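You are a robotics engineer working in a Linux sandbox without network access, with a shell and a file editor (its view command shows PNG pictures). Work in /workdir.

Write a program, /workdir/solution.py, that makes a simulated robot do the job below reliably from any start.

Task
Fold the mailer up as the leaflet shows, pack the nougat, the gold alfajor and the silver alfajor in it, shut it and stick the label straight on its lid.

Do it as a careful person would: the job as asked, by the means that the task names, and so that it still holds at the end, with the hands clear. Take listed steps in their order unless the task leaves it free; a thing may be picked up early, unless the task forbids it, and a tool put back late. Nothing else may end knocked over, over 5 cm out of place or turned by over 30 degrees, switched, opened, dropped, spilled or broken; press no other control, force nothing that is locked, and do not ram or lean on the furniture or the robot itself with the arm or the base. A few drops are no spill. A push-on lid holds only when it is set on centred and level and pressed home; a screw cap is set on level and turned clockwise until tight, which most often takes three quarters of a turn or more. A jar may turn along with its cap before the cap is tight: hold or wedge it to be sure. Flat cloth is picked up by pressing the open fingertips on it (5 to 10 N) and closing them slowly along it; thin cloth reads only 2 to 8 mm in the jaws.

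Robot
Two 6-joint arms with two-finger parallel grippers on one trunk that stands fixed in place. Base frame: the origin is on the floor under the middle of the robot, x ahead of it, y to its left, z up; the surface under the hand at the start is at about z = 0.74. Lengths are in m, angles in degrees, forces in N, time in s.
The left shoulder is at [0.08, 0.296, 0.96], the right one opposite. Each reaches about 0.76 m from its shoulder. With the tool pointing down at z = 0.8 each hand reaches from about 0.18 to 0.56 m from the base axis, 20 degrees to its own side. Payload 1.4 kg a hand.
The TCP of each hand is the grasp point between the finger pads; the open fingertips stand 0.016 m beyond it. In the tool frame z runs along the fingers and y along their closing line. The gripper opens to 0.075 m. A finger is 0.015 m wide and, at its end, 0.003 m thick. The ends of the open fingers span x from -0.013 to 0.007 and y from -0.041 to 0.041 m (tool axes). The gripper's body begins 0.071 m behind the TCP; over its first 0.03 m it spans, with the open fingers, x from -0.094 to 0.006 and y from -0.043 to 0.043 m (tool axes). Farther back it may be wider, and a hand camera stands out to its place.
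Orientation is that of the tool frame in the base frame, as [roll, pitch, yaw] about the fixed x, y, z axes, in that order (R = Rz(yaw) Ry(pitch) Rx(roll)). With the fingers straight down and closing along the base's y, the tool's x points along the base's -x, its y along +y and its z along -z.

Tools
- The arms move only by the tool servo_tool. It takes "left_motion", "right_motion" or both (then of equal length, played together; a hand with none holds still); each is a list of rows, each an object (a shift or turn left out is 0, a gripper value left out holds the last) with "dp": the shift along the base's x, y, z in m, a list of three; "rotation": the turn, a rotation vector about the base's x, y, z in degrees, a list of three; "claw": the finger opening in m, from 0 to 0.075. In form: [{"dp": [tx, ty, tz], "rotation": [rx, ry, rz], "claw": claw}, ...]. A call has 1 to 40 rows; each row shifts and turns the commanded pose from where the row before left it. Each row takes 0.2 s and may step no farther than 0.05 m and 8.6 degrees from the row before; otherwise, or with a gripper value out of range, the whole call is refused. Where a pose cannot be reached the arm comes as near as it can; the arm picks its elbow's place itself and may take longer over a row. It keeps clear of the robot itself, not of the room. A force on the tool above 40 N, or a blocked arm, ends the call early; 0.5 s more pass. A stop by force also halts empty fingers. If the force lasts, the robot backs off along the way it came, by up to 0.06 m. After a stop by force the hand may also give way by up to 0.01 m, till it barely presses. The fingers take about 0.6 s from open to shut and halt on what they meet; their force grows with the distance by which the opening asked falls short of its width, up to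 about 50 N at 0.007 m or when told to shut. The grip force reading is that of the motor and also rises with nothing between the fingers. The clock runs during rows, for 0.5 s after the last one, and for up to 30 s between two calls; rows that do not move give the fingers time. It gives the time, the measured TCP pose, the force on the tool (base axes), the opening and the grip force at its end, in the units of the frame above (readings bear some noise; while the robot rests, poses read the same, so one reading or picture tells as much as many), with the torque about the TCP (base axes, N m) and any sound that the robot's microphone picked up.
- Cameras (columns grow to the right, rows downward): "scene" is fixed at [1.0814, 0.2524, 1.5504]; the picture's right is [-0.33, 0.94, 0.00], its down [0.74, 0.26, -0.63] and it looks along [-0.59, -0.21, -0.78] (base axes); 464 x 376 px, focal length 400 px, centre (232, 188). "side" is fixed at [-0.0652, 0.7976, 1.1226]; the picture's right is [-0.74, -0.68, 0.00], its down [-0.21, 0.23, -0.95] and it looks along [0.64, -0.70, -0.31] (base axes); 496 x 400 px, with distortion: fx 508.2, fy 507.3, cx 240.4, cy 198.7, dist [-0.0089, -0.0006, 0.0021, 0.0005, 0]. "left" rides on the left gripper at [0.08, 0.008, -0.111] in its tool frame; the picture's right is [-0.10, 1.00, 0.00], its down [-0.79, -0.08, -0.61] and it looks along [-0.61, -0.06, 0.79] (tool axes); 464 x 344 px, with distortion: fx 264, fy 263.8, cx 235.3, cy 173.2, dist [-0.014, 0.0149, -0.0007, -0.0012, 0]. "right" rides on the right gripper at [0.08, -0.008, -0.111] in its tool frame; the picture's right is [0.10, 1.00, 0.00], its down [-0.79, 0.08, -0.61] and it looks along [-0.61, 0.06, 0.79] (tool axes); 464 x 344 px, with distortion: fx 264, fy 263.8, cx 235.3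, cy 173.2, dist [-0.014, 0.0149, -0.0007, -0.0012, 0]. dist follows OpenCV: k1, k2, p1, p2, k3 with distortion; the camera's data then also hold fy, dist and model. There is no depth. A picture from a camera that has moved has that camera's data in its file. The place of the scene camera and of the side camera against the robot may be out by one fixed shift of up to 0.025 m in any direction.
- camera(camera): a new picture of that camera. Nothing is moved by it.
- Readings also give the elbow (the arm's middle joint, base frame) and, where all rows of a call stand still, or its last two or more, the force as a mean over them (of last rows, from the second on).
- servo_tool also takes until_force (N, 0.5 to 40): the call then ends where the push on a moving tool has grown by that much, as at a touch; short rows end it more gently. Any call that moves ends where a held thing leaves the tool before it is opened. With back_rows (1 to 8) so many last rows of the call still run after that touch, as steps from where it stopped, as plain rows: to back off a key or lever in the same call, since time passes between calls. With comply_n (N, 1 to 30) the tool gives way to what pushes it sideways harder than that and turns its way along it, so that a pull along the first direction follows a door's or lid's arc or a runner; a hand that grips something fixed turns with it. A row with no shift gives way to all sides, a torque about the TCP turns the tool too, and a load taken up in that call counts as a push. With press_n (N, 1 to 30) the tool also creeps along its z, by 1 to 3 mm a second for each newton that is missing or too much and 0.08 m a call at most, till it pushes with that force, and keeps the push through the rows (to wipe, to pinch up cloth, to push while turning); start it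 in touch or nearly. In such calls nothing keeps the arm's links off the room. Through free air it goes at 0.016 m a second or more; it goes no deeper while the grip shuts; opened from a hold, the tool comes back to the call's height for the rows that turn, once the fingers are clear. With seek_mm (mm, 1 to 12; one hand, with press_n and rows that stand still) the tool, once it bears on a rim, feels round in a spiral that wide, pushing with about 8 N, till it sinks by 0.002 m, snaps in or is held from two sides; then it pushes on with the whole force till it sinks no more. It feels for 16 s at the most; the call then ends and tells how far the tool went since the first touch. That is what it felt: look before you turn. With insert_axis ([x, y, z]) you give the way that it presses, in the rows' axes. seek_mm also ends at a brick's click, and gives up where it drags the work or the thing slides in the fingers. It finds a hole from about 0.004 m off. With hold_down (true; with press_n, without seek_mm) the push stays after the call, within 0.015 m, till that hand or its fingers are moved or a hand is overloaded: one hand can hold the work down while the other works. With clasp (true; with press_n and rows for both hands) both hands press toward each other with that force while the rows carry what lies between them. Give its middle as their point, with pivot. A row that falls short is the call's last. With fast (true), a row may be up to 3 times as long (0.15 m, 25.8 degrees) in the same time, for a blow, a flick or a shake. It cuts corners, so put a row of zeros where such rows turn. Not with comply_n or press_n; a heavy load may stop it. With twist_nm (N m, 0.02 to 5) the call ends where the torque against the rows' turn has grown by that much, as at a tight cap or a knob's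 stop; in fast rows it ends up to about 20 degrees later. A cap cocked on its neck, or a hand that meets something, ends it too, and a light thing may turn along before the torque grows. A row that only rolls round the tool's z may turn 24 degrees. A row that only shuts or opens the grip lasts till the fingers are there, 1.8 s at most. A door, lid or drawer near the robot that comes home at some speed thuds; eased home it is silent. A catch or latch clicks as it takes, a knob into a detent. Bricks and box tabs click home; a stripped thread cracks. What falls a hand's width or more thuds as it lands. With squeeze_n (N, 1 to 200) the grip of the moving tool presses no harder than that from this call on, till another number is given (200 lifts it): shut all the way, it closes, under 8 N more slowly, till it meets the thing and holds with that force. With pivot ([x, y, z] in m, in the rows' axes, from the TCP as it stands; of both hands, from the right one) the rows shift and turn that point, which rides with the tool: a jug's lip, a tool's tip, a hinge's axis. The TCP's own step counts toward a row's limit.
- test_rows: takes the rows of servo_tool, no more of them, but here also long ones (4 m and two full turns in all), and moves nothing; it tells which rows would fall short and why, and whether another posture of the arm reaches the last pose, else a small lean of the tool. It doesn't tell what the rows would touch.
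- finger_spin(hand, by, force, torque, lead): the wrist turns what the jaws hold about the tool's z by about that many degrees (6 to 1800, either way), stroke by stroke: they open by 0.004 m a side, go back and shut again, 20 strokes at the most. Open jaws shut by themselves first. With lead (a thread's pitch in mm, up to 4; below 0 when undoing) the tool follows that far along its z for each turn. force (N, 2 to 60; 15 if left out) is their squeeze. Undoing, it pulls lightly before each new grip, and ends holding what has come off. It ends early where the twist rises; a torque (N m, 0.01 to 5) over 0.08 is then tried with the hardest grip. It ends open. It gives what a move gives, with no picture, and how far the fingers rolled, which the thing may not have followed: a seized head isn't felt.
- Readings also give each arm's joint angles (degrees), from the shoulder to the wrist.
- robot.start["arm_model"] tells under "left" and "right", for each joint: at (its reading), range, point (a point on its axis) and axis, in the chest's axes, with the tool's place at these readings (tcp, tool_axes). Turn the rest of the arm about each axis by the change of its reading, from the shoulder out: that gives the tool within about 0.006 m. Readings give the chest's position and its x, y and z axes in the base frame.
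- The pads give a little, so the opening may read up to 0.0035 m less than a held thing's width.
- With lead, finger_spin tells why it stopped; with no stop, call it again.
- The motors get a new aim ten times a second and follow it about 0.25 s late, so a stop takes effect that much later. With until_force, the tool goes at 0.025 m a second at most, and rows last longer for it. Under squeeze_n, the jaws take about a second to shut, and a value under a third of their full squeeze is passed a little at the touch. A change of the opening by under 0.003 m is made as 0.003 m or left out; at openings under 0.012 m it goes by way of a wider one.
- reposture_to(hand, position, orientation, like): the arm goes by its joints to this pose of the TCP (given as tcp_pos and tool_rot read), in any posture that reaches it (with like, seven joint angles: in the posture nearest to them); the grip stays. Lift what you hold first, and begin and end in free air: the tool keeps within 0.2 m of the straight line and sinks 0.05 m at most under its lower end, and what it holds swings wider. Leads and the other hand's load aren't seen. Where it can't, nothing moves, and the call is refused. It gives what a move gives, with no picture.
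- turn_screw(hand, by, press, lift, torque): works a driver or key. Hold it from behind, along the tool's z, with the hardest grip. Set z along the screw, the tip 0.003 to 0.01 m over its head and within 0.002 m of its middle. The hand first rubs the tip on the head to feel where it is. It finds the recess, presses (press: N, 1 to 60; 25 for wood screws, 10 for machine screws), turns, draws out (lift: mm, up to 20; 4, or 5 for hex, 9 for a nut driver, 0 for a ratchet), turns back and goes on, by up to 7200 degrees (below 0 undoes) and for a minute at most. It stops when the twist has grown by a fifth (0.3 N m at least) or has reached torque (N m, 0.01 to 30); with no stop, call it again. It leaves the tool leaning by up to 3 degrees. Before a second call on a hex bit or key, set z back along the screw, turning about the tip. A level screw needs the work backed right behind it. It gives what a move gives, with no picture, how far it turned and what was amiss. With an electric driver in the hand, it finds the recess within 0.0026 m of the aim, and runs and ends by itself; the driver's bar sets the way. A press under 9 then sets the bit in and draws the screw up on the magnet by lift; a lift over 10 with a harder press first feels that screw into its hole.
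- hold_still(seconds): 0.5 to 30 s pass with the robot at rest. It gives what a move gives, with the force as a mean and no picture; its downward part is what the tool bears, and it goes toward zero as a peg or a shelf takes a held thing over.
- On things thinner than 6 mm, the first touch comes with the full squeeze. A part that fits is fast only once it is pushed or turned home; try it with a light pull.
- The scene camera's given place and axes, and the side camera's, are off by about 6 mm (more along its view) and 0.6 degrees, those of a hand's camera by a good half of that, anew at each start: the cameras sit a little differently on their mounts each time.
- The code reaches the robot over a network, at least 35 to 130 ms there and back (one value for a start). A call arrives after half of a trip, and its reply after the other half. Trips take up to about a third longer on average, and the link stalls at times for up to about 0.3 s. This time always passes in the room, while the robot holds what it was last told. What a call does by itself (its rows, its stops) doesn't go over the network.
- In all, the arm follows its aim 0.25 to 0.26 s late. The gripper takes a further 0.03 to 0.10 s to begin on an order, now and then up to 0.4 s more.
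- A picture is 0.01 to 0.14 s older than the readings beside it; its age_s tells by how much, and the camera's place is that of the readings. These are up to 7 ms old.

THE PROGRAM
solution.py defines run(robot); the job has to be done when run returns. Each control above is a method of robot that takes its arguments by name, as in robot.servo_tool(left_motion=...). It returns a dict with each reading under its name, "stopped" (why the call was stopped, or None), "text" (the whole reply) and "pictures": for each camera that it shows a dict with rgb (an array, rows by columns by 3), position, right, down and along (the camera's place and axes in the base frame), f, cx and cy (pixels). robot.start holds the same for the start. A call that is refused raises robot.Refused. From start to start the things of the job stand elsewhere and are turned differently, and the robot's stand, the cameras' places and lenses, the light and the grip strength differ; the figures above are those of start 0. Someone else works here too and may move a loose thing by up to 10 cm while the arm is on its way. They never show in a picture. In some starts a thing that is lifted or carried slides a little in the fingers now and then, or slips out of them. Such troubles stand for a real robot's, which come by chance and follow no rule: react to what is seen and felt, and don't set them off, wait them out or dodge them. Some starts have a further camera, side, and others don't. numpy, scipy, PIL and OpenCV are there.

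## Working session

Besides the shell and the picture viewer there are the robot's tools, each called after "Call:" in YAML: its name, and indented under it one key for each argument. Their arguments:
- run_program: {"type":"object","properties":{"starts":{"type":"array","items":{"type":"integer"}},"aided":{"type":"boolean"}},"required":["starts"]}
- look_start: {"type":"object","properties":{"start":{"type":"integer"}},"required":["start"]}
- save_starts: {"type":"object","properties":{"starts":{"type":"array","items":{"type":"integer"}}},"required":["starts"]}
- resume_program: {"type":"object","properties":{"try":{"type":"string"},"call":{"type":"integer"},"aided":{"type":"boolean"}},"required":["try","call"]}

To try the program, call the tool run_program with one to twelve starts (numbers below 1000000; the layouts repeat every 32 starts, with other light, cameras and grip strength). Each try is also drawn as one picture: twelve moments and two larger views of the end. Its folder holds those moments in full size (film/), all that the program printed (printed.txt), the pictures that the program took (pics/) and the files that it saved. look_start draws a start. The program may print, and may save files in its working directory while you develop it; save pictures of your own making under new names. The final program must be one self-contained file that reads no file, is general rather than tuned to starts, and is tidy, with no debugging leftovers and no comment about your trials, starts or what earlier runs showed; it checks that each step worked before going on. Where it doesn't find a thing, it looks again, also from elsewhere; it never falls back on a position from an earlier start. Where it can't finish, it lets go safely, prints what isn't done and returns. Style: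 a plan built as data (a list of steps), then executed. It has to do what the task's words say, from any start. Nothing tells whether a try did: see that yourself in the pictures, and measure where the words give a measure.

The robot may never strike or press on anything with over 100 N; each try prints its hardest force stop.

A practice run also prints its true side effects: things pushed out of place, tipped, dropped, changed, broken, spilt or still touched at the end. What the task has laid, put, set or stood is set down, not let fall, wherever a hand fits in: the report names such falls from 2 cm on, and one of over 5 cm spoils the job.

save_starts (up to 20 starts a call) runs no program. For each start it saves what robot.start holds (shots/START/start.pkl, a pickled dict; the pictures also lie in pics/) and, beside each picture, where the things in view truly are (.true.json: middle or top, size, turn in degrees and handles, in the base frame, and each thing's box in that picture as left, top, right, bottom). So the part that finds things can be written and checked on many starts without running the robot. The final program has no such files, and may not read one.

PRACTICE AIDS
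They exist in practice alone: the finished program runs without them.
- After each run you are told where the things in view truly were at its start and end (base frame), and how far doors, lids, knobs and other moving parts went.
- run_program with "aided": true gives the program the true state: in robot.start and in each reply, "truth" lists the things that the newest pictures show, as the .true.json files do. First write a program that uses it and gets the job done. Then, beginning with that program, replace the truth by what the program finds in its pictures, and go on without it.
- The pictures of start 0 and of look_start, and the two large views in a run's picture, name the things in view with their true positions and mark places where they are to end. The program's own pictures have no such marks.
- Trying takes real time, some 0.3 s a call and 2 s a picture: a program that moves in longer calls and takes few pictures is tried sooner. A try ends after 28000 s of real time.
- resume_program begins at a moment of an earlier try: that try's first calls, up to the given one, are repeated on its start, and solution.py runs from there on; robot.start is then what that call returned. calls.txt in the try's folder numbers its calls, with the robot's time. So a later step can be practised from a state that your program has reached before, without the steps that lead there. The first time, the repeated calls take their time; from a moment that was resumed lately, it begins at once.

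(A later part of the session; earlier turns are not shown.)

```bash
cd /workdir; cat src/a_geom.py src/b_model.py src/d_robot.py
```

```text
import copy
import math

import cv2
import numpy as np
from scipy.optimize import least_squares
from scipy.spatial.transform import Rotation

# ---------------------------------------------------------------- geometry

EX, EY, EZ = np.eye(3)


def vec(*a):
    return np.array(a, float)


def unit(v):
    v = np.asarray(v, float)
    return v / max(np.linalg.norm(v), 1e-12)


def skew(v):
    return np.array([[0, -v[2], v[1]], [v[2], 0, -v[0]], [-v[1], v[0], 0]])


def rot_exp(v):
    """Rotation matrix of a rotation vector in radians."""
    angle = math.sqrt(v[0] * v[0] + v[1] * v[1] + v[2] * v[2])
    if angle < 1e-12:
        return np.eye(3)
    k = skew(v) / angle
    return np.eye(3) + math.sin(angle) * k + (1 - math.cos(angle)) * (k @ k)


def rot_log(r):
    return cv2.Rodrigues(np.ascontiguousarray(r))[0].ravel() if np.trace(r) < 2.99 else \
        0.5 * vec(r[2, 1] - r[1, 2], r[0, 2] - r[2, 0], r[1, 0] - r[0, 1])


def rot(axis, degrees):
    """Rotation about an axis, or an array of them for an array of angles."""
    k, angle = skew(unit(axis)), np.radians(degrees)[..., None, None]
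    return np.eye(3) + np.sin(angle) * k + (1 - np.cos(angle)) * (k @ k)


def turned(r, v):
    return (r @ np.asarray(v, float)[..., None])[..., 0]


def pose(p=(0, 0, 0), r=np.eye(3)):
    """A pose from a place and axes, or an array of poses from arrays of them."""
    p = np.asarray(p, float)
    t = np.zeros(np.broadcast_shapes(p.shape[:-1], r.shape[:-2]) + (4, 4))
    t[..., :3, :3], t[..., :3, 3], t[..., 3, 3] = r, p, 1
    return t


def inv(t):
    return pose(-t[:3, :3].T @ t[:3, 3], t[:3, :3].T)


def apply(t, points):
    return np.asarray(points, float) @ t[:3, :3].T + t[:3, 3]


def turn_about(point, axis, degrees):
    r = rot(axis, degrees)
    return pose(point - turned(r, point), r)


def gap(a, b):
    """Shift and rotation vector that lead from pose a to pose b."""
    return np.r_[b[:3, 3] - a[:3, 3], rot_log(b[:3, :3] @ a[:3, :3].T)]


def nudge(t, d):
    return pose(t[:3, 3] + d[:3], rot_exp(d[3:]) @ t[:3, :3])


def yaw_of(t):
    return math.degrees(math.atan2(t[1, 0], t[0, 0]))


def wrap(degrees, period=360.0):
    return (degrees + period / 2) % period - period / 2


DOWN = np.diag([-1.0, 1.0, -1.0])


class Chain:
    """Kinematics of one arm, from the model that the robot gives; angles in radians."""

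    JOINTS = [0, 1, 3, 4, 5, 6]

    def __init__(self, model, chest):
        self.at = np.radians(model["at"])[self.JOINTS]
        self.low, self.high = np.radians(model["range"])[self.JOINTS].T
        self.points = np.array(model["point"])[self.JOINTS] + chest
        self.axes = np.array([unit(a) for a in np.array(model["axis"])[self.JOINTS]])
        u, _, vt = np.linalg.svd(np.array(model["tool_axes"]).T)
        self.tool = pose(np.array(model["tcp"]) + chest, u @ vt)
        wrist = self.points[5] + self.axes[5] * ((self.points[4] - self.points[5]) @ self.axes[5])
        self.wrist = apply(inv(self.tool), wrist)
        self.bones = np.linalg.norm(np.diff([*self.points[1:4], wrist], axis=0), axis=1)
        self.sense = np.where([1, 0, 0, 0, 1, 1], -self.axes[0, 2], 1)
        self.zero = np.zeros(6)
        self.zero = self.at - self.postures(self.tool)[0]

    def postures(self, tools):
        """Joint angles for an array of poses, with the places of shoulder, elbow and both wrist motors.
        Beyond the arm's reach the elbow's angle goes on falling."""
        x, y, z = np.moveaxis(tools[..., :3, :3], -1, 0)
        wrist = tools[..., :3, 3] + turned(tools[..., :3, :3], self.wrist)
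        azimuth = np.arctan2(wrist[..., 1] - self.points[0, 1], wrist[..., 0] - self.points[0, 0])
        ahead = np.stack([np.cos(azimuth), np.sin(azimuth), 0 * azimuth], -1)
        aside = np.cross(EZ, ahead)
        pitch = np.arctan2((z * ahead).sum(-1), -z[..., 2])
        along = ahead * np.sin(pitch)[..., None] - EZ * np.cos(pitch)[..., None]
        shoulder = self.points[0] * (1, 1, 0) + EZ * self.points[1, 2] + ahead * np.linalg.norm((self.points[1] - self.points[0])[:2])
        upper, fore, short = self.bones
        span = wrist - short * along - shoulder
        cosine = ((span ** 2).sum(-1) - upper ** 2 - fore ** 2) / (2 * upper * fore)
        bend = np.arccos(np.clip(cosine, -1, 1))
        rise = np.arctan2((span * ahead).sum(-1), span[..., 2]) - np.arctan2(fore * np.sin(bend), upper + fore * np.cos(bend))
        elbow = shoulder + upper * (ahead * np.sin(rise)[..., None] + EZ * np.cos(rise)[..., None])
        fifth = np.cross(along, aside)
        q = np.stack([-azimuth, rise, bend - 6 * np.maximum(cosine - 1, 0), np.pi - pitch - rise - bend,
                      np.arcsin(np.clip((z * aside).sum(-1), -1, 1)), np.arctan2(-(fifth * y).sum(-1), -(fifth * x).sum(-1))], -1)
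        return q * self.sense + self.zero, np.stack([shoulder, elbow, shoulder + span, wrist + 0.075 * fifth], -2)

    def tools(self, q):
        """The tool's poses for an array of joint angles."""
        out = self.tool
        for i in reversed(range(6)):
            out = turn_about(self.points[i], self.axes[i], np.degrees(q[..., i] - self.at[i])) @ out
        return out

    def frames(self, q):
        """Point and axis of each joint, and the tool's pose."""
        r, t = np.eye(3), np.zeros(3)
        points, axes = np.empty((6, 3)), np.empty((6, 3))
        for i in range(6):
            points[i], axes[i] = r @ self.points[i] + t, r @ self.axes[i]
            step = rot_exp(self.axes[i] * (q[i] - self.at[i]))
            t = t + r @ (self.points[i] - step @ self.points[i])
            r = r @ step
        return points, axes, pose(t, r) @ self.tool

    def forward(self, q):
        return self.frames(q)[2]

    def jacobian(self, q):
        points, axes, tool = self.frames(q)
        return np.vstack([np.cross(axes, tool[:3, 3] - points).T, axes.T]), tool

    def load(self, q):
        """The torque of the arm's own weight about each joint, in N m."""
        points, axes, tool = self.frames(q)
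        centres = [(points[1] + points[2]) / 2, (points[2] + points[3]) / 2, points[4], points[5], apply(tool, (-0.04, 0, -0.1))]
        weights = 9.81 * vec(1.47, 0.98, 0.47, 0.4, 0.7)
        torque = np.zeros(6)
        for j in range(1, 6):
            arm = weights[j - 1:] @ (centres[j - 1:] - points[j])
            torque[j] = arm[0] * axes[j, 1] - arm[1] * axes[j, 0]
        return torque

    def inverse(self, target, q, limits=(-np.inf, np.inf), rounds=40):
        """Joint angles nearest to the target pose, and what is left of the way in m."""
        weight = vec(1, 1, 1, 0.2, 0.2, 0.2)
        q = np.array(q, float)
        for _ in range(rounds):
            jac, tool = self.jacobian(q)
            error = gap(tool, target) * weight
            if np.linalg.norm(error) < 2e-5:
                break
            jac = jac * weight[:, None]
            step = np.linalg.solve(jac.T @ jac + 1e-4 * np.eye(6), jac.T @ error)
            pinned = (q + step < limits[0]) & (q <= limits[0]) | (q + step > limits[1]) & (q >= limits[1])
            if pinned.any():
                jac = jac * ~pinned
                step = np.linalg.solve(jac.T @ jac + 1e-4 * np.eye(6), jac.T @ error)
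            q = np.clip(q + step / max(1.0, np.abs(step).max() / 0.4), *limits)
            if np.abs(step).max() < 1e-5:
                break
        return q, float(np.linalg.norm(error))


# ---------------------------------------------------------------- the mailer's shape
# Its frame: origin in the middle of the base, x toward the lid, y to the left, z up.

CARD = 0.003
HALF_DEPTH, HALF_WIDTH, HEIGHT = 0.054, 0.0833, 0.0727
LID_HINGE, FLAP_HINGE = HALF_DEPTH + HEIGHT, 0.2311
SIDES = {"left": 1, "right": -1}


def blank_panels():
    """Each panel of the flat blank: parent, a point of its crease, the way it extends, outline."""

    def mirrored(half):
        return half + [(u, -v) for u, v in reversed(half) if v]

    slot = [(0.0175, 0.074), (0.0395, 0.074), (0.0395, 0.0785), (0.0175, 0.0785)]
    ear = [(0.0565, 0.080), (0.1245, 0.080), (0.1228, 0.105), (0.110, 0.1288), (0.061, 0.1288), (0.0572, 0.125)]
    inner = [(0.052, 0.1631), (0.0505, 0.2335), (0.038, 0.2335), (0.037, 0.2375), (0.020, 0.2375), (0.019, 0.2335)]
    wing = [(0.128, 0.0723), (0.226, 0.0723), (0.203, 0.135), (0.173, 0.135), (0.160, 0.126), (0.148, 0.114),
            (0.139, 0.102), (0.133, 0.090)]
    panels = {
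        "base": (None, (0, 0), (1, 0), mirrored([(-HALF_DEPTH, HALF_WIDTH), (HALF_DEPTH, HALF_WIDTH)])),
        "front": ("base", (-HALF_DEPTH, 0), (-1, 0), mirrored(
            [(-0.1155, 0), (-0.1185, 0.0078), (-0.1264, 0.011), (-0.1264, 0.080), (-HALF_DEPTH, 0.080)])),
        "back": ("base", (HALF_DEPTH, 0), (1, 0), mirrored([(HALF_DEPTH, 0.080), (LID_HINGE, 0.080)])),
        "lid": ("back", (LID_HINGE, 0), (1, 0), mirrored([(LID_HINGE, 0.0723), (FLAP_HINGE, 0.0723)])),
        "flap": ("lid", (FLAP_HINGE, 0), (1, 0), mirrored(
            [(FLAP_HINGE, 0.0665), (0.278, 0.0665), (0.288, 0.0638), (0.295, 0.0565), (0.2977, 0.0465)])),
    }
    holes = []
    for side, s in SIDES.items():
        parts = {
            "front ear": ("front", 0.080, [(-u, v) for u, v in ear]),
            "back ear": ("back", 0.080, ear),
            "outer": ("base", HALF_WIDTH, [(-0.0555, HALF_WIDTH), (0.0555, HALF_WIDTH), (0.0555, 0.1563), (-0.0555, 0.1563)]),
            "top": (side + " outer", 0.1563, [(-0.052, 0.1563), (0.052, 0.1563), (0.052, 0.1631), (-0.052, 0.1631)]),
            "inner": (side + " top", 0.1631, inner + [(-u, v) for u, v in reversed(inner)]),
            "wing": ("lid", 0.0723, wing),
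        }
        for part, (parent, crease, outline) in parts.items():
            panels[side + " " + part] = (parent, (0, s * crease), (0, s), [(u, s * v) for u, v in outline])
        holes += [[(k * u, s * v) for u, v in slot] for k in (1, -1)]
    return panels, holes


PANELS, SLOTS = blank_panels()
NAMES = list(PANELS)
INDEX = {name: i for i, name in enumerate(NAMES)}
PARENT = [INDEX.get(PANELS[n][0], -1) for n in NAMES]
OUTLINES = [np.array([corner + (0,) for corner in PANELS[n][3]], float) for n in NAMES]
CREASE_POINT = np.array([PANELS[n][1] + (0,) for n in NAMES], float)
CREASE_AXIS = np.array([np.cross(PANELS[n][2] + (0,), EZ) for n in NAMES])


def carried_by():
    """[i, j] tells whether folding crease j moves panel i."""
    table = np.zeros((len(NAMES), len(NAMES)), bool)
    for i in range(len(NAMES)):
        j = i
        while j > 0:
            table[i, j] = True
            j = PARENT[j]
    return table


CARRIED = carried_by()
MAP_ORIGIN, MAP_STEP = vec(-0.135, -0.245), 0.0005


def panel_map():
    """The flat blank as a raster of panel numbers, -1 beside it."""
    image = np.full((981, 881), 255, np.uint8)
    for value, outline in [(i, PANELS[n][3]) for i, n in enumerate(NAMES)] + [(255, s) for s in SLOTS]:
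        cv2.fillPoly(image, [np.round((np.array(outline) - MAP_ORIGIN) / MAP_STEP * 8).astype(np.int32)], value, shift=3)
    return image.astype(np.int8)


PANEL_MAP = panel_map()


def outline_samples(step=0.004):
    """Points along every panel's outline: panel number, point and outward normal in the flat blank."""
    owner, points, normals = [], [], []
    for i, outline, inward in [(i, PANELS[n][3], 1) for i, n in enumerate(NAMES)] + [(0, s, -1) for s in SLOTS]:
        corners = np.array(outline)
        following = np.roll(corners, -1, 0)
        sense = inward * np.sign(np.sum(corners[:, 0] * following[:, 1] - corners[:, 1] * following[:, 0]))
        for a, b in zip(corners, following):
            count = int(np.linalg.norm(b - a) / step)
            along = unit(b - a)
            for k in range(count):
                owner.append(i)
                points.append([*(a + (b - a) * (k + 0.5) / count), 0])
                normals.append([sense * along[1], -sense * along[0], 0])
    return np.array(owner), np.array(points), np.array(normals)


EDGE_OWNER, EDGE_POINT, EDGE_NORMAL = outline_samples()


class Mailer:
    """Where the mailer is and how far each crease is folded, in degrees."""

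    def __init__(self, frame, angles=None):
        self.frame = frame
        self.angles = np.zeros(len(NAMES)) if angles is None else np.array(angles, float)

    def __getitem__(self, name):
        return self.angles[INDEX[name]]

    def folded(self, changes):
        other = Mailer(self.frame.copy(), self.angles)
        for name, angle in changes.items():
            other.angles[INDEX[name]] = angle
        return other

    def moved(self, motion):
        return Mailer(motion @ self.frame, self.angles)

    def poses(self):
        """For each panel, the transform from the flat blank into the base frame."""
        out = [self.frame]
        for i in range(1, len(NAMES)):
            out.append(out[PARENT[i]] @ turn_about(CREASE_POINT[i], CREASE_AXIS[i], self.angles[i]))
        return np.array(out)

    def point(self, panel, u, v, w=0.0):
        return apply(self.poses()[INDEX[panel]], (u, v, w))


def cast(poses, eye, targets):
    """For rays from the eye through the targets: the first panel met (-1 for none) and how far along."""
    first, reach = np.full(len(targets), -1), np.full(len(targets), np.inf)
    for i, panel in enumerate(poses):
        origin = (eye - panel[:3, 3]) @ panel[:3, :3]
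        rays = (targets - eye) @ panel[:3, :3]
        t = -origin[2] / np.where(np.abs(rays[:, 2]) < 1e-9, 1e-9, rays[:, 2])
        cell = np.clip(np.round((origin[:2] + t[:, None] * rays[:, :2] - MAP_ORIGIN) / MAP_STEP), 0, (880, 980)).astype(int)
        hit = (PANEL_MAP[cell[:, 1], cell[:, 0]] == i) & (t > 0) & (t < reach)
        first[hit], reach[hit] = i, t[hit]
    return first, reach


# ---------------------------------------------------------------- the robot

TABLE = 0.74
TIP = 0.016
FRICTION = np.radians([0.41, 0.32, 0.48, 1.0, 0.92, 0.93])
FRICTION_PER_LOAD = np.radians([0, 0.14, 0.13, 0.14, 0, 0])
SCATTER = np.radians([0.12, 0.2, 0.3, 0.3, 0.15, 0.15])
BACKLASH = np.radians([0.13, 0.10, 0.06, 0.17, 0.12, 0.14])
STIFFNESS = vec(80, 80, 80, 10, 10, 10)
ROW_TIME = 0.2


class Unfinished(Exception):
    """A step could not be done."""


class Stop:
    """A point of a hand's path: its pose, its jaw opening, the force that it exerts at a spot of the tool,
    and what its fingers may touch. The pose may be an array of candidates."""

    def __init__(self, tool, claw=None, force=(0, 0, 0), touch=(), spot=(0, 0, TIP)):
        self.tool, self.claw, self.force, self.touch, self.spot = tool, claw, np.asarray(force, float), touch, spot

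    def load(self):
        return np.r_[self.force, self.spot]

    def but(self, shift=(0, 0, 0), **changes):
        other = copy.copy(self)
        other.__dict__.update(changes)
        other.tool = pose(other.tool[..., :3, 3] + shift, other.tool[..., :3, :3])
        return other

    def carried(self, motion):
        return self.but(tool=motion @ self.tool)

    def back(self, distance):
        """Drawn back along the fingers, without force."""
        return self.but(self.tool[..., :3, 2] * -np.asarray(distance)[..., None], force=np.zeros(3))


class Hand:
    """One arm: what its motors read, where it was told to be, and where its tool truly is."""

    def __init__(self, name, start):
        self.name, self.side = name, SIDES[name]
        self.chain = Chain(start["arm_model"][name], np.array(start["chest position"]))
        self.offset = np.zeros(6)
        self.lean = np.zeros(6)
        self.habit = np.tile([1.0, 0.0], (6, 1))
        self.habit_doubt = np.tile(np.diag([0.15, math.radians(0.25)]) ** 2, (6, 1, 1))
        self.calibrated = False
        self.read(start)
        self.aim = self.reading.copy()
        self.goal = self.tool()
        self.claw, self.load, self.touch = self.opening, np.zeros(6), ()
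        self.mount = self.nominal_mount = inv(self.reading) @ View(start["pictures"][name]).given

    def read(self, reply):
        name = self.name
        turn = Rotation.from_euler("xyz", reply[name + "_tool_rot"], degrees=True).as_matrix()
        self.reading = pose(reply[name + "_tcp_pos"], turn)
        self.motor = self.chain.inverse(self.reading, np.radians(reply[name + "_joint angles"])[Chain.JOINTS], rounds=3)[0]
        self.opening, self.squeeze = float(reply[name + "_grip_width"]), float(reply[name + "_grip_force"])
        self.wrench = np.r_[reply[name + "_contact_force"], reply[name + "_torque"]]

    def joints(self):
        return self.motor + self.offset - BACKLASH * self.lean

    def tool(self):
        return self.chain.forward(self.joints())

    def limits(self, spare=0.0):
        low = self.chain.low + self.offset + 0.035
        low[2] = max(low[2], math.radians(21))
        return low + spare, self.chain.high + self.offset - 0.035 - spare

    def solve(self, target, seed=None, spare=0.0):
        """True joint angles for a pose, and by how much it is missed; spare keeps them off their limits."""
        limits = self.limits(spare)
        return self.chain.inverse(target, np.clip(self.chain.postures(target)[0], *limits) if seed is None else seed, limits)

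    def band(self, q):
        return FRICTION + FRICTION_PER_LOAD * np.abs(self.chain.load(q))

    def lead(self, q, lean):
        """How far a command has to be ahead of the motors to keep them going that way."""
        return self.habit[:, 0] * self.band(q) * lean + self.habit[:, 1]

    def asked(self):
        return self.chain.inverse(self.aim, self.motor)[0]

    def learn(self, moved):
        """Adapts the friction's size and bias to how far the joints trail after a move through free air."""
        miss = self.asked() - self.motor - self.lead(self.motor, self.lean)
        for j, band in enumerate(self.band(self.motor)):
            if moved[j] and abs(miss[j]) < 0.02:
                slope = vec(band * self.lean[j], 1)
                spread = self.habit_doubt[j] @ slope
                gain = spread / (slope @ spread + SCATTER[j] ** 2)
                self.habit[j] += gain * miss[j]
                self.habit_doubt[j] -= 0.9 * np.outer(gain, spread)

    def held(self):
        """The stop at which the hand was last told to stay."""
        return Stop(self.goal, self.claw, self.load[:3], self.touch, self.load[3:])

    def command(self, q, lean, load):
        """The pose to ask for, so that the joints rest at q when they come from the side of lean and exert the load."""
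        jac, tool = self.chain.jacobian(q)
        torques = jac.T @ np.r_[load[:3], np.cross(tool[:3, :3] @ load[3:], load[:3])]
        wanted = q - self.offset + BACKLASH * lean + self.lead(q, lean) + torques / STIFFNESS
        return self.chain.forward(np.clip(wanted, self.chain.low + 0.006, self.chain.high - 0.006))

    def push(self):
        """The force that the tool exerts, as far as the joints' lag shows it while they move."""
        torque = STIFFNESS * (self.asked() - self.motor - self.lead(self.motor, self.lean))
        weight = 1 / (STIFFNESS * SCATTER)
        return np.linalg.lstsq(self.chain.jacobian(self.motor)[0][:3].T * weight[:, None], torque * weight, rcond=None)[0]


def between(a, b, share):
    return nudge(a, gap(a, b) * share)


class Rig:
    """Moves the hands along paths of true tool poses and takes pictures whose poses are corrected."""

    def __init__(self, robot):
        self.robot = robot
        self.hands = {name: Hand(name, robot.start) for name in SIDES}
        self.left, self.right = self.hands["left"], self.hands["right"]
        self.fixed = [name for name in ("scene", "side") if name in robot.start["pictures"]]
        self.fixed_pose = {}
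        self.card_green = {}
        self.reply, self.clicks = robot.start, 0

    def take(self, reply):
        self.reply = reply
        self.clicks += sum(line.count("click") for line in reply["text"].split("\n") if line.startswith("heard"))
        for hand in self.hands.values():
            hand.read(reply)
        return reply

    def play(self, commands, claws=None, **options):
        """Sends commanded poses, one a row, as many for each hand. Tells whether all rows ran."""
        rows = {hand: [] for hand in commands}
        last = {hand: hand.aim for hand in commands}
        for k in range(len(next(iter(commands.values())))):
            steps = {hand: gap(last[hand], poses[k]) for hand, poses in commands.items()}
            parts = int(max(max(np.linalg.norm(d[:3]) / 0.048, np.linalg.norm(d[3:]) / 0.145) for d in steps.values())) + 1
            for hand, d in steps.items():
                for _ in range(parts):
                    row = {"dp": (d[:3] / parts).tolist(), "rotation": np.degrees(d[3:] / parts).tolist()}
                    if claws and hand in claws:
                        hand.claw = row["claw"] = float(np.clip(claws[hand][k], 0, 0.075))
                    rows[hand].append(row)
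                last[hand] = commands[hand][k]
        count = len(next(iter(rows.values())))
        for first in range(0, count, 40):
            motions = {hand.name + "_motion": part[first:first + 40] for hand, part in rows.items()}
            reply = self.take(self.robot.servo_tool(**motions, **options))
            if reply["stopped"] or "out of reach" in reply["text"]:
                trace("cut short", reply["stopped"], [line for line in reply["text"].split("\n") if "reach" in line])  #dev
                for hand in commands:
                    self.anchor(hand)
                return False
        for hand in commands:
            hand.aim = last[hand]
        return True

    def anchor(self, hand):
        """Commands the pose where the hand is, after a call that ended at an unknown point of its rows."""
        hand.aim, hand.goal, hand.load = hand.reading.copy(), hand.tool(), np.zeros(6)
        turn = Rotation.from_matrix(hand.aim[:3, :3]).as_euler("xyz", degrees=True)
        self.take(self.robot.reposture_to(hand=hand.name, position=hand.aim[:3, 3].tolist(), orientation=turn.tolist()))

    def follow(self, tracks, rest=1, jaws=True, **options):
        """Runs tracks of rows (true joint angles, opening, load), leading each joint by its friction."""
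        commands, claws = {}, {}
        for hand, track in tracks.items():
            track = track + track[-1:] * rest
            lean, before, commands[hand] = hand.lean.copy(), hand.joints(), []
            for q, _, load in track:
                moving = np.abs(q - before) > 0.002
                lean = np.where(moving, np.sign(q - before), lean)
                before = np.where(moving, q, before)
                commands[hand].append(hand.command(q, lean, load))
            claws[hand] = [claw for _, claw, _ in track]
            hand.lean, hand.goal, hand.load = lean, hand.chain.forward(track[-1][0]), track[-1][2]
        return self.play(commands, claws if jaws else None, **options)

    def move(self, paths, speed=0.12, free=False, **options):
        """Takes each hand through its stops: on straight lines, or by its joints where free."""
        paths = {hand: path if isinstance(path, list) else [path] for hand, path in paths.items()}
        legs = max(len(path) for path in paths.values())
        tracks = {hand: [] for hand in paths}
        at = {}
        for hand in paths:
            begin = hand.held() if hand.load[:3].any() else Stop(hand.tool(), hand.claw)
            at[hand] = (begin, hand.solve(begin.tool, hand.joints())[0])
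        for leg in range(legs):
            ends, count = {}, 1
            for hand, path in paths.items():
                (begin, q), end = at[hand], path[min(leg, len(path) - 1)]
                q_end, miss = hand.solve(end.tool, None if free else q)
                if miss > 0.002:  #dev
                    trace("miss", hand.name, round(miss, 4), np.degrees(q_end).round())  #dev
                ends[hand] = (end.but(claw=begin.claw if end.claw is None else end.claw), q_end)
                way = gap(begin.tool, end.tool)
                way = max(np.linalg.norm(way[:3]), 0.2 * np.linalg.norm(way[3:]), 0.2 * np.abs(q_end - q).max())
                count = max(count, math.ceil(way / (speed * ROW_TIME)), math.ceil(np.linalg.norm(end.force - begin.force) / 4))
            shares = np.arange(1, count + 1) / count
            if leg == legs - 1 and speed > 0.05:
                shares = np.r_[shares[:-1], 1 - 0.45 / count, 1 - 0.12 / count, 1]
            for hand in paths:
                (begin, q), (end, q_end) = at[hand], ends[hand]
                for share in shares:
                    q = at[hand][1] + (q_end - at[hand][1]) * share if free else hand.solve(between(begin.tool, end.tool, share), q)[0]
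                    tracks[hand].append((q, begin.claw + (end.claw - begin.claw) * share, begin.load() + (end.load() - begin.load()) * share))
                at[hand] = (end, q)
        for hand, path in paths.items():
            hand.touch = path[-1].touch
        done = self.follow(tracks, **options)
        if done and free:
            for hand, track in tracks.items():
                hand.learn(np.abs(track[-1][0] - track[-6:][0][0]) > 0.03)
        return done

    def insist(self, paths, speed, **options):
        """A move that is taken up again if it was cut short."""
        return self.move(paths, speed, **options) or self.move(paths, speed, **options)

    def grip(self, hand, opening, **options):
        """Moves the jaws alone."""
        self.play({hand: [hand.aim] * 3}, {hand: [opening] * 3}, **options)

    def wait(self, seconds):
        self.take(self.robot.hold_still(seconds=seconds))

    def settle(self, hands, within=0.001, tries=3):
        """Corrects what friction has left between the hands and their goals."""
        for _ in range(tries):
            off = [h for h in hands if np.linalg.norm(gap(h.tool(), h.goal)[:3]) > within]
            if not off:
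                return
            commands = {}
            for hand in off:
                error = hand.solve(hand.goal, hand.joints())[0] - hand.joints()
                wrong = np.abs(error) > 0.0015
                turning = wrong & (error * hand.lean <= 0)
                hand.lean = np.where(turning, np.sign(error), hand.lean)
                lead, needed = hand.asked() - hand.motor, hand.lead(hand.motor, hand.lean)
                lead = np.where(turning, needed + 2 * BACKLASH * hand.lean, np.where(wrong, (lead + needed) / 2, lead))
                wanted = np.clip(hand.motor + lead + error * wrong, hand.chain.low + 0.006, hand.chain.high - 0.006)
                commands[hand] = [hand.chain.forward(wanted)] * 2
            self.play(commands)

    def view(self, name, picture=None):
        """A picture from a camera, with its best known pose and the robot marked as hiding what it covers."""
        view = View(picture or self.robot.camera(camera=name)["pictures"][name])
        own = self.hands.get(name)
        if own:
            view.motor, view.lean = own.motor.copy(), own.lean.copy()
            points, axes, tool = own.chain.frames(own.joints())
            camera = tool @ own.mount
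            jac = np.vstack([np.cross(axes, camera[:3, 3] - points).T, axes.T])
            doubt = np.radians([0.12, 0.12, 0.15, 0.2, 0.2, 0.25] if own.calibrated else [1.5, 1.5, 1.5, 2, 2, 4])
            floor = [0.0005] * 3 + [0.001] * 3 if own.calibrated else [0.004] * 3 + [0.005] * 3
            view.expect(camera, jac @ np.diag(doubt ** 2) @ jac.T + np.diag(floor) ** 2)
        elif name in self.fixed_pose:
            view.expect(*self.fixed_pose[name])
        for hand in self.hands.values():
            points, _, tool = hand.chain.frames(hand.joints())
            exact = hand.calibrated and (own or name in self.fixed_pose)
            margin = 0.003 if exact and hand is own else 0.006 if exact or hand is own else 0.015
            for piece in gripper_pieces(hand.opening)[:-3 if hand is own else None]:
                view.hide(apply(tool, piece), margin)
            if hand is not own:
                for a, b in ((1, 2), (2, 3), (3, 5), (4, 5)):
                    view.hide(np.array([points[a], points[b], points[b] + 1e-3]), 0.045)
        if name not in self.card_green and card_colour(view) is not None:
            self.card_green[name] = card_colour(view)
        view.card_green = self.card_green.get(name, view.card_green)
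        view.name = name
        return view
```

```bash
cd /workdir; cat src/e_calib.py src/f_plan.py src/g_job.py
```

```text
# ---------------------------------------------------------------- getting the bearings

def facing(heading, pitch=0.0, roll=0.0):
    """Tool axes: the camera looks toward heading; pitch swings the fingers that way, roll to its left."""
    return rot(EZ, heading) @ rot(EY, np.negative(pitch)) @ rot(EX, roll) @ DOWN


def bearing(hand, point):
    """The direction in which the hand's arm stretches to reach a point."""
    away = np.asarray(point)[:2] - hand.chain.points[0][:2]
    return math.degrees(math.atan2(away[1], away[0]))


def leaning(hand, point, heading, lean):
    """Tool axes with the fingers swung away from the arm's own shoulder."""
    toward = bearing(hand, point)
    return rot(rot(EZ, toward) @ EY, -lean) @ facing(heading)


def looking_at(point, axes, height):
    """The tool pose at that height over a point from which the hand's camera sees the point well."""
    sight = axes @ unit((-0.42, 0, 0.9))
    eye_to_tool = -axes @ vec(0.08, 0, -0.11)
    return pose(point + sight * (height - eye_to_tool[2]) / sight[2] + eye_to_tool, axes)


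def parked(hand):
    return Stop(pose((0.27, hand.side * 0.36, 0.99), facing(-hand.side * 10, 12)))


def sightings(rig, hand, blank):
    """Pictures of the flat blank from several postures of one arm."""
    views = []
    for turn, lean, ahead, across, height in ((0, 5, 0.03, 0, 0.17), (50, 15, 0.0, 0.03, 0.13), (-50, 15, 0.05, 0.03, 0.13),
                                              (0, 25, 0.03, -0.02, 0.12), (0, -8, 0.0, 0.09, 0.12)):
        point = apply(blank.frame, (ahead, hand.side * across, 0))
        for extra in range(0, 40, 5):
            target = looking_at(point, leaning(hand, point, bearing(hand, point) + turn, lean + extra), height)
            if hand.solve(target, spare=0.05)[1] < 0.001:
                break
        rig.move({hand: Stop(target, 0.075)}, 0.25, free=True)
        views.append(rig.view(hand.name))
    hand.mount = mount_from_fingers(views, hand.nominal_mount, hand.opening)
    return views


def solve_offsets(rig, seen, blank):
    """Joint offsets of both arms, camera mounts and the blank's place, from cameras located against the blank."""
    hands = list(rig.hands.values())
    spread = np.r_[np.tile(np.r_[np.radians([1.5, 1.0, 1.0, 1.5, 1.5, 3.5]), [0.0004] * 3, [0.002] * 3], 2), 0.05, 0.05, 0.0005, 0.2]

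    def placed(x):
        return nudge(blank.frame, vec(x[24], x[25], x[26], 0, 0, x[27]))

    def misses(x):
        out, moved = [], placed(x) @ inv(blank.frame)
        for view, weight in seen:
            k = hands.index(rig.hands[view.name])
            own = x[12 * k:12 * k + 12]
            camera = hands[k].chain.forward(view.motor + own[:6] - BACKLASH * view.lean) @ hands[k].mount
            out.append(weight @ gap(camera @ pose(own[6:9], rot_exp(own[9:])), moved @ view.pose))
        return np.concatenate(out + [x / spread])

    result = least_squares(misses, np.zeros(28), x_scale=spread, loss="soft_l1", f_scale=2)
    x = result.x
    trace("calibration", np.sqrt(np.mean(result.fun ** 2)).round(2), np.degrees(x[:6]).round(1), np.degrees(x[12:18]).round(1), x[24:])  #dev
    return x, placed(x), float(np.sqrt(np.mean(result.fun ** 2)))


def calibrate(rig):
    """Finds the flat blank and uses it as the measure for both arms and all cameras. Returns the blank."""
    level = TABLE + CARD / 2
    views = [rig.view(name, picture) for name, picture in rig.robot.start["pictures"].items()]
    frame = find_blank(views, level)
    blank = Fit(views, Mailer(frame), 0.03, 5).run().mailer
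    seen = []
    for hand, other in ((rig.left, rig.right), (rig.right, rig.left)):
        rig.move({other: parked(other)}, 0.25, free=True)
        for view in sightings(rig, hand, blank):
            fit = Fit([view], blank).run(40)
            trace(hand.name, fit.agreement)  #dev
            agree, expected = fit.agreement[0]
            if agree > 80 and agree > 0.7 * expected:
                floor = np.diag([0.0004] * 3 + [0.0015] * 3) ** 2
                seen.append((view, np.linalg.cholesky(np.linalg.inv(fit.covariance[-6:, -6:] + floor)).T))
    x, frame, misfit = solve_offsets(rig, seen, blank)
    for k, hand in enumerate(rig.hands.values()):
        own = x[12 * k:12 * k + 12]
        hand.offset, hand.mount, hand.calibrated = own[:6], hand.mount @ pose(own[6:9], rot_exp(own[9:])), True
    frame[2, 3] = level
    blank = Mailer(frame)
    rig.move({hand: parked(hand) for hand in rig.hands.values()}, 0.25, free=True)
    for name in rig.fixed:
        view = rig.view(name)
        fit = Fit([view], blank).run()
        trace(name, fit.agreement)  #dev
        rig.fixed_pose[name] = (view.pose, fit.covariance[-6:, -6:] * 0.3 + np.diag([0.0002] * 6) ** 2)
    return blank


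# ---------------------------------------------------------------- keeping clear

def gripper_balls():
    """Balls that fill the shut gripper: centres in the tool frame, radii, and the side of the finger (or 0)."""
    balls = []
    heights, backs, fronts, thicknesses = np.array(FINGER_SECTIONS)[::-1].T
    for z in (0.0145, 0.009, 0.002, -0.007, -0.018, -0.031, -0.046, -0.066):
        back, front, radius = (np.interp(z, heights, part) for part in (backs, fronts, thicknesses / 2))
        for x in np.linspace(back + radius, front - radius, 2 if z > -0.01 else 3 if z > -0.05 else 4):
            balls += [(x, s * radius, z, radius, s) for s in (1, -1)]
    balls += [(x, y, -0.085, 0.016, 0) for x in (-0.083, -0.045, -0.007) for y in (-0.029, 0.029)]
    balls += [(-0.044, 0, -0.12, 0.035, 0), (-0.044, 0, -0.166, 0.04, 0), (0.015, 0, -0.128, 0.016, 0), (0.055, 0, -0.128, 0.016, 0)]
    balls += [(0.095, y, -0.119, 0.022, 0) for y in (-0.008, 0.008)]
    balls = np.array(balls)
    return balls[:, :3], balls[:, 3], balls[:, 4]


BALL_CENTRE, BALL_RADIUS, BALL_SIDE = gripper_balls()
ARM_BALLS = np.array([(0, 0, 0, 1), (0, 0, 1, 0), (0, 0.25, 0.75, 0), (0, 0.5, 0.5, 0), (0, 0.75, 0.25, 0), (0, 1, 0, 0)])
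RADII = np.r_[BALL_RADIUS, 0.04, 0.045, 0.04, 0.04, 0.045, 0.055]
ON_FINGER = np.r_[BALL_SIDE != 0, np.zeros(len(ARM_BALLS), bool)]
ON_TIP = ON_FINGER & (np.resize(BALL_CENTRE[:, 2], len(RADII)) > -0.035)
ROOM = np.r_[np.clip(0.2 * (np.linalg.norm(BALL_CENTRE - EZ * TIP, axis=1) - 0.007), 0, 0.016), [0.02] * len(ARM_BALLS)]
COARSE = (RADII > 0.009) | (np.arange(len(RADII)) % 6 < 2)
TRUNK = (pose((0, 0, 0.9)), vec(0.06, 0.06, 0.5))
PEDESTAL = (pose((0, 0, 0.5)), vec(0.146, 0.45, 0.35))


def panel_boxes():
    """Boxes that fill the panels of the flat blank: name, panel number, pose and half sizes."""
    boxes = []
    for i, name in enumerate(NAMES):
        low, high = OUTLINES[i].min(0), OUTLINES[i].max(0)
        if name.endswith("wing"):
            side = np.sign(low[1])
            low[0], high[0] = 0.168, 0.218
            boxes.append((name + " root", i, pose((0.1645, side * 0.1, 0), rot(EZ, side * 50)), vec(0.03, 0.02, CARD / 2)))
        boxes.append((name, i, pose((low + high) / 2), (high - low + EZ * CARD) / 2))
    return boxes


PANEL_BOXES = panel_boxes()


def solids_of(mailer):
    """The panels that stand off the table, as boxes by name: pose and half sizes."""
    poses = mailer.poses()
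    return {name: (poses[i] @ place, halves) for name, i, place, halves in PANEL_BOXES
            if poses[i, 2, 2] < 0.999 or poses[i, 2, 3] > TABLE + 0.01}


def posed_balls(hand, tools, claw):
    """Centres of an arm's balls for an array of poses, and how far its joints go into their last degrees."""
    q, bones = hand.chain.postures(tools)
    centres = (BALL_CENTRE + np.outer(BALL_SIDE, EY) * np.asarray(claw)[..., None, None] / 2) @ np.swapaxes(tools[..., :3, :3], -1, -2) + tools[..., None, :3, 3]
    low, high = hand.limits(0.15)
    return np.concatenate([centres, ARM_BALLS @ bones], -2), np.maximum(np.maximum(low - q, q - high), 0) / 0.13


def crowding(centres, solids, touch, extra=0.0):
    """For each ball, how much of the room it should have is taken: 0 for none, 1 where it runs into something."""
    room = ROOM + extra
    taken = (room - (centres[..., 2] - RADII - TABLE)) / (room + 0.008) * ~(ON_FINGER & ("table" in touch))
    if solids:
        frames, halves = (np.array(part) for part in zip(*solids.values()))
        axes = frames[:, :3, :3].transpose(1, 2, 0).reshape(3, -1).astype(np.float32)
        origins = np.einsum("bji,bj->ib", frames[:, :3, :3], frames[:, :3, 3]).astype(np.float32)
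        beyond = np.abs((centres.astype(np.float32) @ axes).reshape(*centres.shape[:-1], 3, -1) - origins) - halves.T.astype(np.float32)
        distance = np.sqrt((np.maximum(beyond, 0) ** 2).sum(-2)) + np.minimum(beyond.max(-2), 0) - RADII[:, None]
        allowed = ON_FINGER[:, None] & np.array([name in touch for name in solids])
        wanted = np.where(allowed, 0, np.asarray(room)[..., None] + 0.004)
        share = (wanted - distance) / (wanted + np.where(allowed, 0.006, 0.001))
        taken = np.maximum(taken, (share * ~(ON_TIP[:, None] & ("all" in touch))).max(-1))
    return np.maximum(taken, 0)


def widened(centres, tools, claw):
    """The balls with the jaws wide open, as the robot takes them when it keeps clear of itself."""
    sides = np.r_[BALL_SIDE, np.zeros(len(ARM_BALLS))][:, None]
    return centres + sides * (tools[..., :3, 1] * (0.0375 - np.asarray(claw)[..., None] / 2))[..., None, :]


def cramping(wide):
    """The same against the robot's pedestal."""
    beyond = np.abs(wide[..., :len(BALL_SIDE), :] - PEDESTAL[0][:3, 3]) - PEDESTAL[1]
    distance = np.linalg.norm(np.maximum(beyond, 0), axis=-1) + np.minimum(beyond.max(-1), 0) - BALL_RADIUS
    return np.maximum((0.04 - distance + np.where(BALL_SIDE == 0, 0.008, 0.02)) / 0.025, 0).max(-1, keepdims=True)


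def jostling(one, other, extra=0.0):
    """The same between the two arms."""
    one, other = one[..., COARSE, :], other[..., COARSE, :]
    squared = (one ** 2).sum(-1)[..., None] + (other ** 2).sum(-1)[..., None, :] - 2 * one @ np.swapaxes(other, -1, -2)
    distance = np.sqrt(np.maximum(squared, 0)) - RADII[COARSE] - RADII[COARSE, None]
    return np.maximum((0.03 + extra - distance.min(-1)) / (0.03 + extra), 0)


class Moment:
    """A moment of a planned action: its phase, the mailer's shape, and the stops of the hands that move."""

    def __init__(self, phase, mailer, stops):
        self.phase, self.mailer, self.stops = phase, mailer, stops


def judge(script, solids, still):
    """The cost of a list of moments, and its worst tightness: beyond 1 it cannot be run. Still are hands that stay put."""
    cost, worst, placed = 0, 0, {}
    wide = {hand: posed_balls(hand, hand.tool(), 0.075)[0] for hand in still}
    for moment in script:
        around, parts = {**solids, **solids_of(moment.mailer)}, []
        for hand, stop in moment.stops.items():
            centres, strain = posed_balls(hand, stop.tool, stop.claw)
            placed[hand] = (centres, stop.touch)
            wide[hand] = widened(centres, stop.tool, stop.claw)
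            parts += [strain, cramping(wide[hand])]
        parts += [crowding(centres, around, touch) for centres, touch in placed.values()]
        if len(wide) == 2:
            parts.append(jostling(*wide.values()))
        for part in parts:
            cost = cost + part.max(-1) ** 2 + 0.1 * (part ** 2).sum(-1)
            worst = np.maximum(worst, part.max(-1))
        if judge.verbose and max(p.max() for p in parts) > judge.verbose:  #dev
            trace("  key", moment.phase, [h.name for h in moment.stops], [(round(float(p.max()), 2), int(p.argmax())) for p in parts], culprits(placed, around))  #dev
    return cost, worst


judge.verbose = False  #dev
RANDOM = np.random.default_rng(1)


def choose(rate, ranges, rounds=6, count=160):
    """The parameters within their ranges that rate best. A range is (low, high) or (low, liked, high)."""
    low, high = (np.array([r[k] for r in ranges.values()], float) for k in (0, -1))
    liked = np.array([r[1] if len(r) == 3 else np.nan for r in ranges.values()])
    trial = RANDOM.uniform(low, high, (2 * count, len(low)))
    for _ in range(rounds):
        cost, worst = rate(dict(zip(ranges, trial.T)))
        cost = cost + np.nansum(((trial - liked) / (high - low + 1e-9)) ** 2, 1)
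        order = np.argsort(cost)[:count // 8]
        elite, best = trial[order], (float(cost[order[0]]), float(worst[order[0]]), dict(zip(ranges, trial[order[0]])))
        parents = elite[RANDOM.integers(len(elite), size=(3, count))]
        fresh = (parents[0] + elite[0]) / 2 + 0.6 * (parents[1] - parents[2]) + RANDOM.normal(0, 0.025, parents[0].shape) * (high - low)
        trial = np.vstack([elite[:4], np.clip(fresh, low, high)])
    return best


def route(hand, stop, other, solids):
    """Stops that take a hand to this one by its joints, round everything; None if there is no such way."""
    begin, end = hand.joints(), hand.solve(stop.tool)[0]
    claw = max(hand.opening, stop.claw or 0)
    still = posed_balls(other, other.tool(), 0.075)[0]
    shares = np.linspace(0, 1, 25)
    blend = np.array([np.interp(shares, (0, 0.33, 0.67, 1), row) for row in np.eye(4)]).T
    extra = 0.015 * np.minimum(np.minimum(shares, 1 - shares) * 5, 1)[:, None]

    def corners(p):
        bulge = np.stack(list(p.values()), -1).reshape(-1, 2, 6)
        return np.linspace(begin, end, 4) + np.pad(bulge, ((0, 0), (1, 1), (0, 0)))

    def tightness(q):
        tools = hand.chain.tools(q)
        centres, strain = posed_balls(hand, tools, claw)
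        wide = widened(centres, tools, claw)
        taken = np.maximum(crowding(centres, solids, (), extra).max(-1), jostling(wide, still, 2 * extra).max(-1))
        return np.maximum(taken, np.maximum(strain.max(-1), cramping(wide)[..., 0]) * 0.8)

    def rate(p):
        q = corners(p)
        taken = tightness(blend @ q)
        taken = taken - np.maximum(np.maximum(direct[0] * (1 - shares * 8), direct[-1] * (shares * 8 - 7)) - 0.3, 0)
        return (np.maximum(taken, 0) ** 3).sum(1) + 0.15 * np.linalg.norm(np.diff(q, axis=1), axis=2).sum(1), taken[:, 1:-1].max(1)

    direct = tightness(begin + (end - begin) * shares[:, None])
    if direct.max() < 0.25:
        return [stop]
    for span in (0.3, 0.7):
        cost, worst, p = choose(rate, {k: (-span, 0, span) for k in range(12)}, 6, 48)
        if worst < 0.8:
            return [stop.but(tool=tool) for tool in hand.chain.tools(corners(p)[0, 1:3])] + [stop]
    trace("no route", hand.name, worst, direct.round(1))  #dev
    return None


# ---------------------------------------------------------------- the job's state

class Job:
    """What is known of the mailer and the things round it, and the moves that every step needs."""

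    def __init__(self, rig):
        self.rig, self.mailer = rig, None
        self.fixtures = {"trunk": TRUNK}
        self.kept = []

    def other(self, hand):
        return self.rig.left if hand is self.rig.right else self.rig.right

    def solids(self):
        return dict(self.fixtures)

    def overhang(self):
        return self.edge - apply(self.mailer.frame, (-LID_HINGE, 0, 0))[0]

    def place_for_blank(self):
        return pose(EX * (self.overhang() - 0.03)) @ self.mailer.frame

    def look(self, unsure=None, shift=0.006, turn=2.0, reach=16):
        """Brings the mailer's place and creases up to date; unsure gives creases and the angles that they may have."""
        views = [self.rig.view(name) for name in self.rig.fixed[:1] + list(SIDES)]
        slack = {name: 2.5 for name in NAMES[1:] if abs(self.mailer[name]) > 1}
        for name, angles in (unsure or {}).items():
            expected = self.mailer[name]
            self.mailer = min((self.mailer.folded({name: angle}) for angle in [expected, *angles]),
                              key=lambda shape: mismatch(views, shape) + 3e-6 * abs(shape[name] - expected))
            slack[name] = 8
        fit = Fit(views, self.mailer, shift, turn, slack).run(reach)
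        self.mailer = fit.mailer
        report(self, fit)  #dev
        return fit

    def travel(self, stops):
        """Takes the hands to these stops through free air, one after the other."""
        waiting = list(stops)
        for _ in range(4):
            around = {**self.solids(), **solids_of(self.mailer)}
            for hand in waiting[:]:
                way = route(hand, stops[hand], self.other(hand), around)
                if way and self.rig.move({hand: way}, 0.25, free=True):
                    waiting.remove(hand)
            if not waiting:
                return
            aside = self.other(waiting[0])
            way = aside not in self.kept and route(aside, parked(aside), waiting[0], around)
            if way:
                self.rig.move({aside: way}, 0.25, free=True)
                waiting += [aside] if aside in stops and aside not in waiting else []
        raise Unfinished("no free way for the hands")

    def play(self, script, phases, speed, **options):
        """Runs the moments of these phases."""
        moments = [moment for moment in script if moment.phase in phases.split()]
        paths = {hand: [] for moment in moments for hand in moment.stops}
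        for moment in moments:
            for hand, path in paths.items():
                path.append(moment.stops.get(hand, path[-1] if path else hand.held()))
        done = self.rig.move(paths, speed, **options)
        show_move(self, phases, paths)  #dev
        return done

    def plan(self, action):
        """The best way of doing an action: its tightness, its parameters and its hands."""
        plans = []
        for way in action.ways(self):
            plans.append((*choose(lambda p: judge(action.script(self, p, *way), self.solids(), self.kept), action.ranges(self, *way)), way))
            if plans[-1][1] < 0.65:
                break
        cost, worst, p, way = min(plans, key=lambda plan: plan[0])
        show_plan(self, action, plans, cost, worst, p, way)  #dev
        return worst, p, way

    def approach(self, action):
        """Plans an action, takes the hands to its start and looks again. Returns its script, and its way."""
        worst, p, way = self.plan(action)
        if worst > 1.3:
            raise Unfinished("the hands cannot get at it")
        starts = action.script(self, p, *way)[0].stops
        idle = [hand for hand in self.rig.hands.values() if hand not in starts and hand not in self.kept]
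        self.travel({**{hand: parked(hand) for hand in idle if np.linalg.norm(gap(hand.goal, parked(hand).tool)) > 0.01}, **starts})
        self.look()
        return lambda: action.script(self, p, *way), way

    def perform(self, action):
        script, way = self.approach(action)
        action.run(self, script, *way)
```

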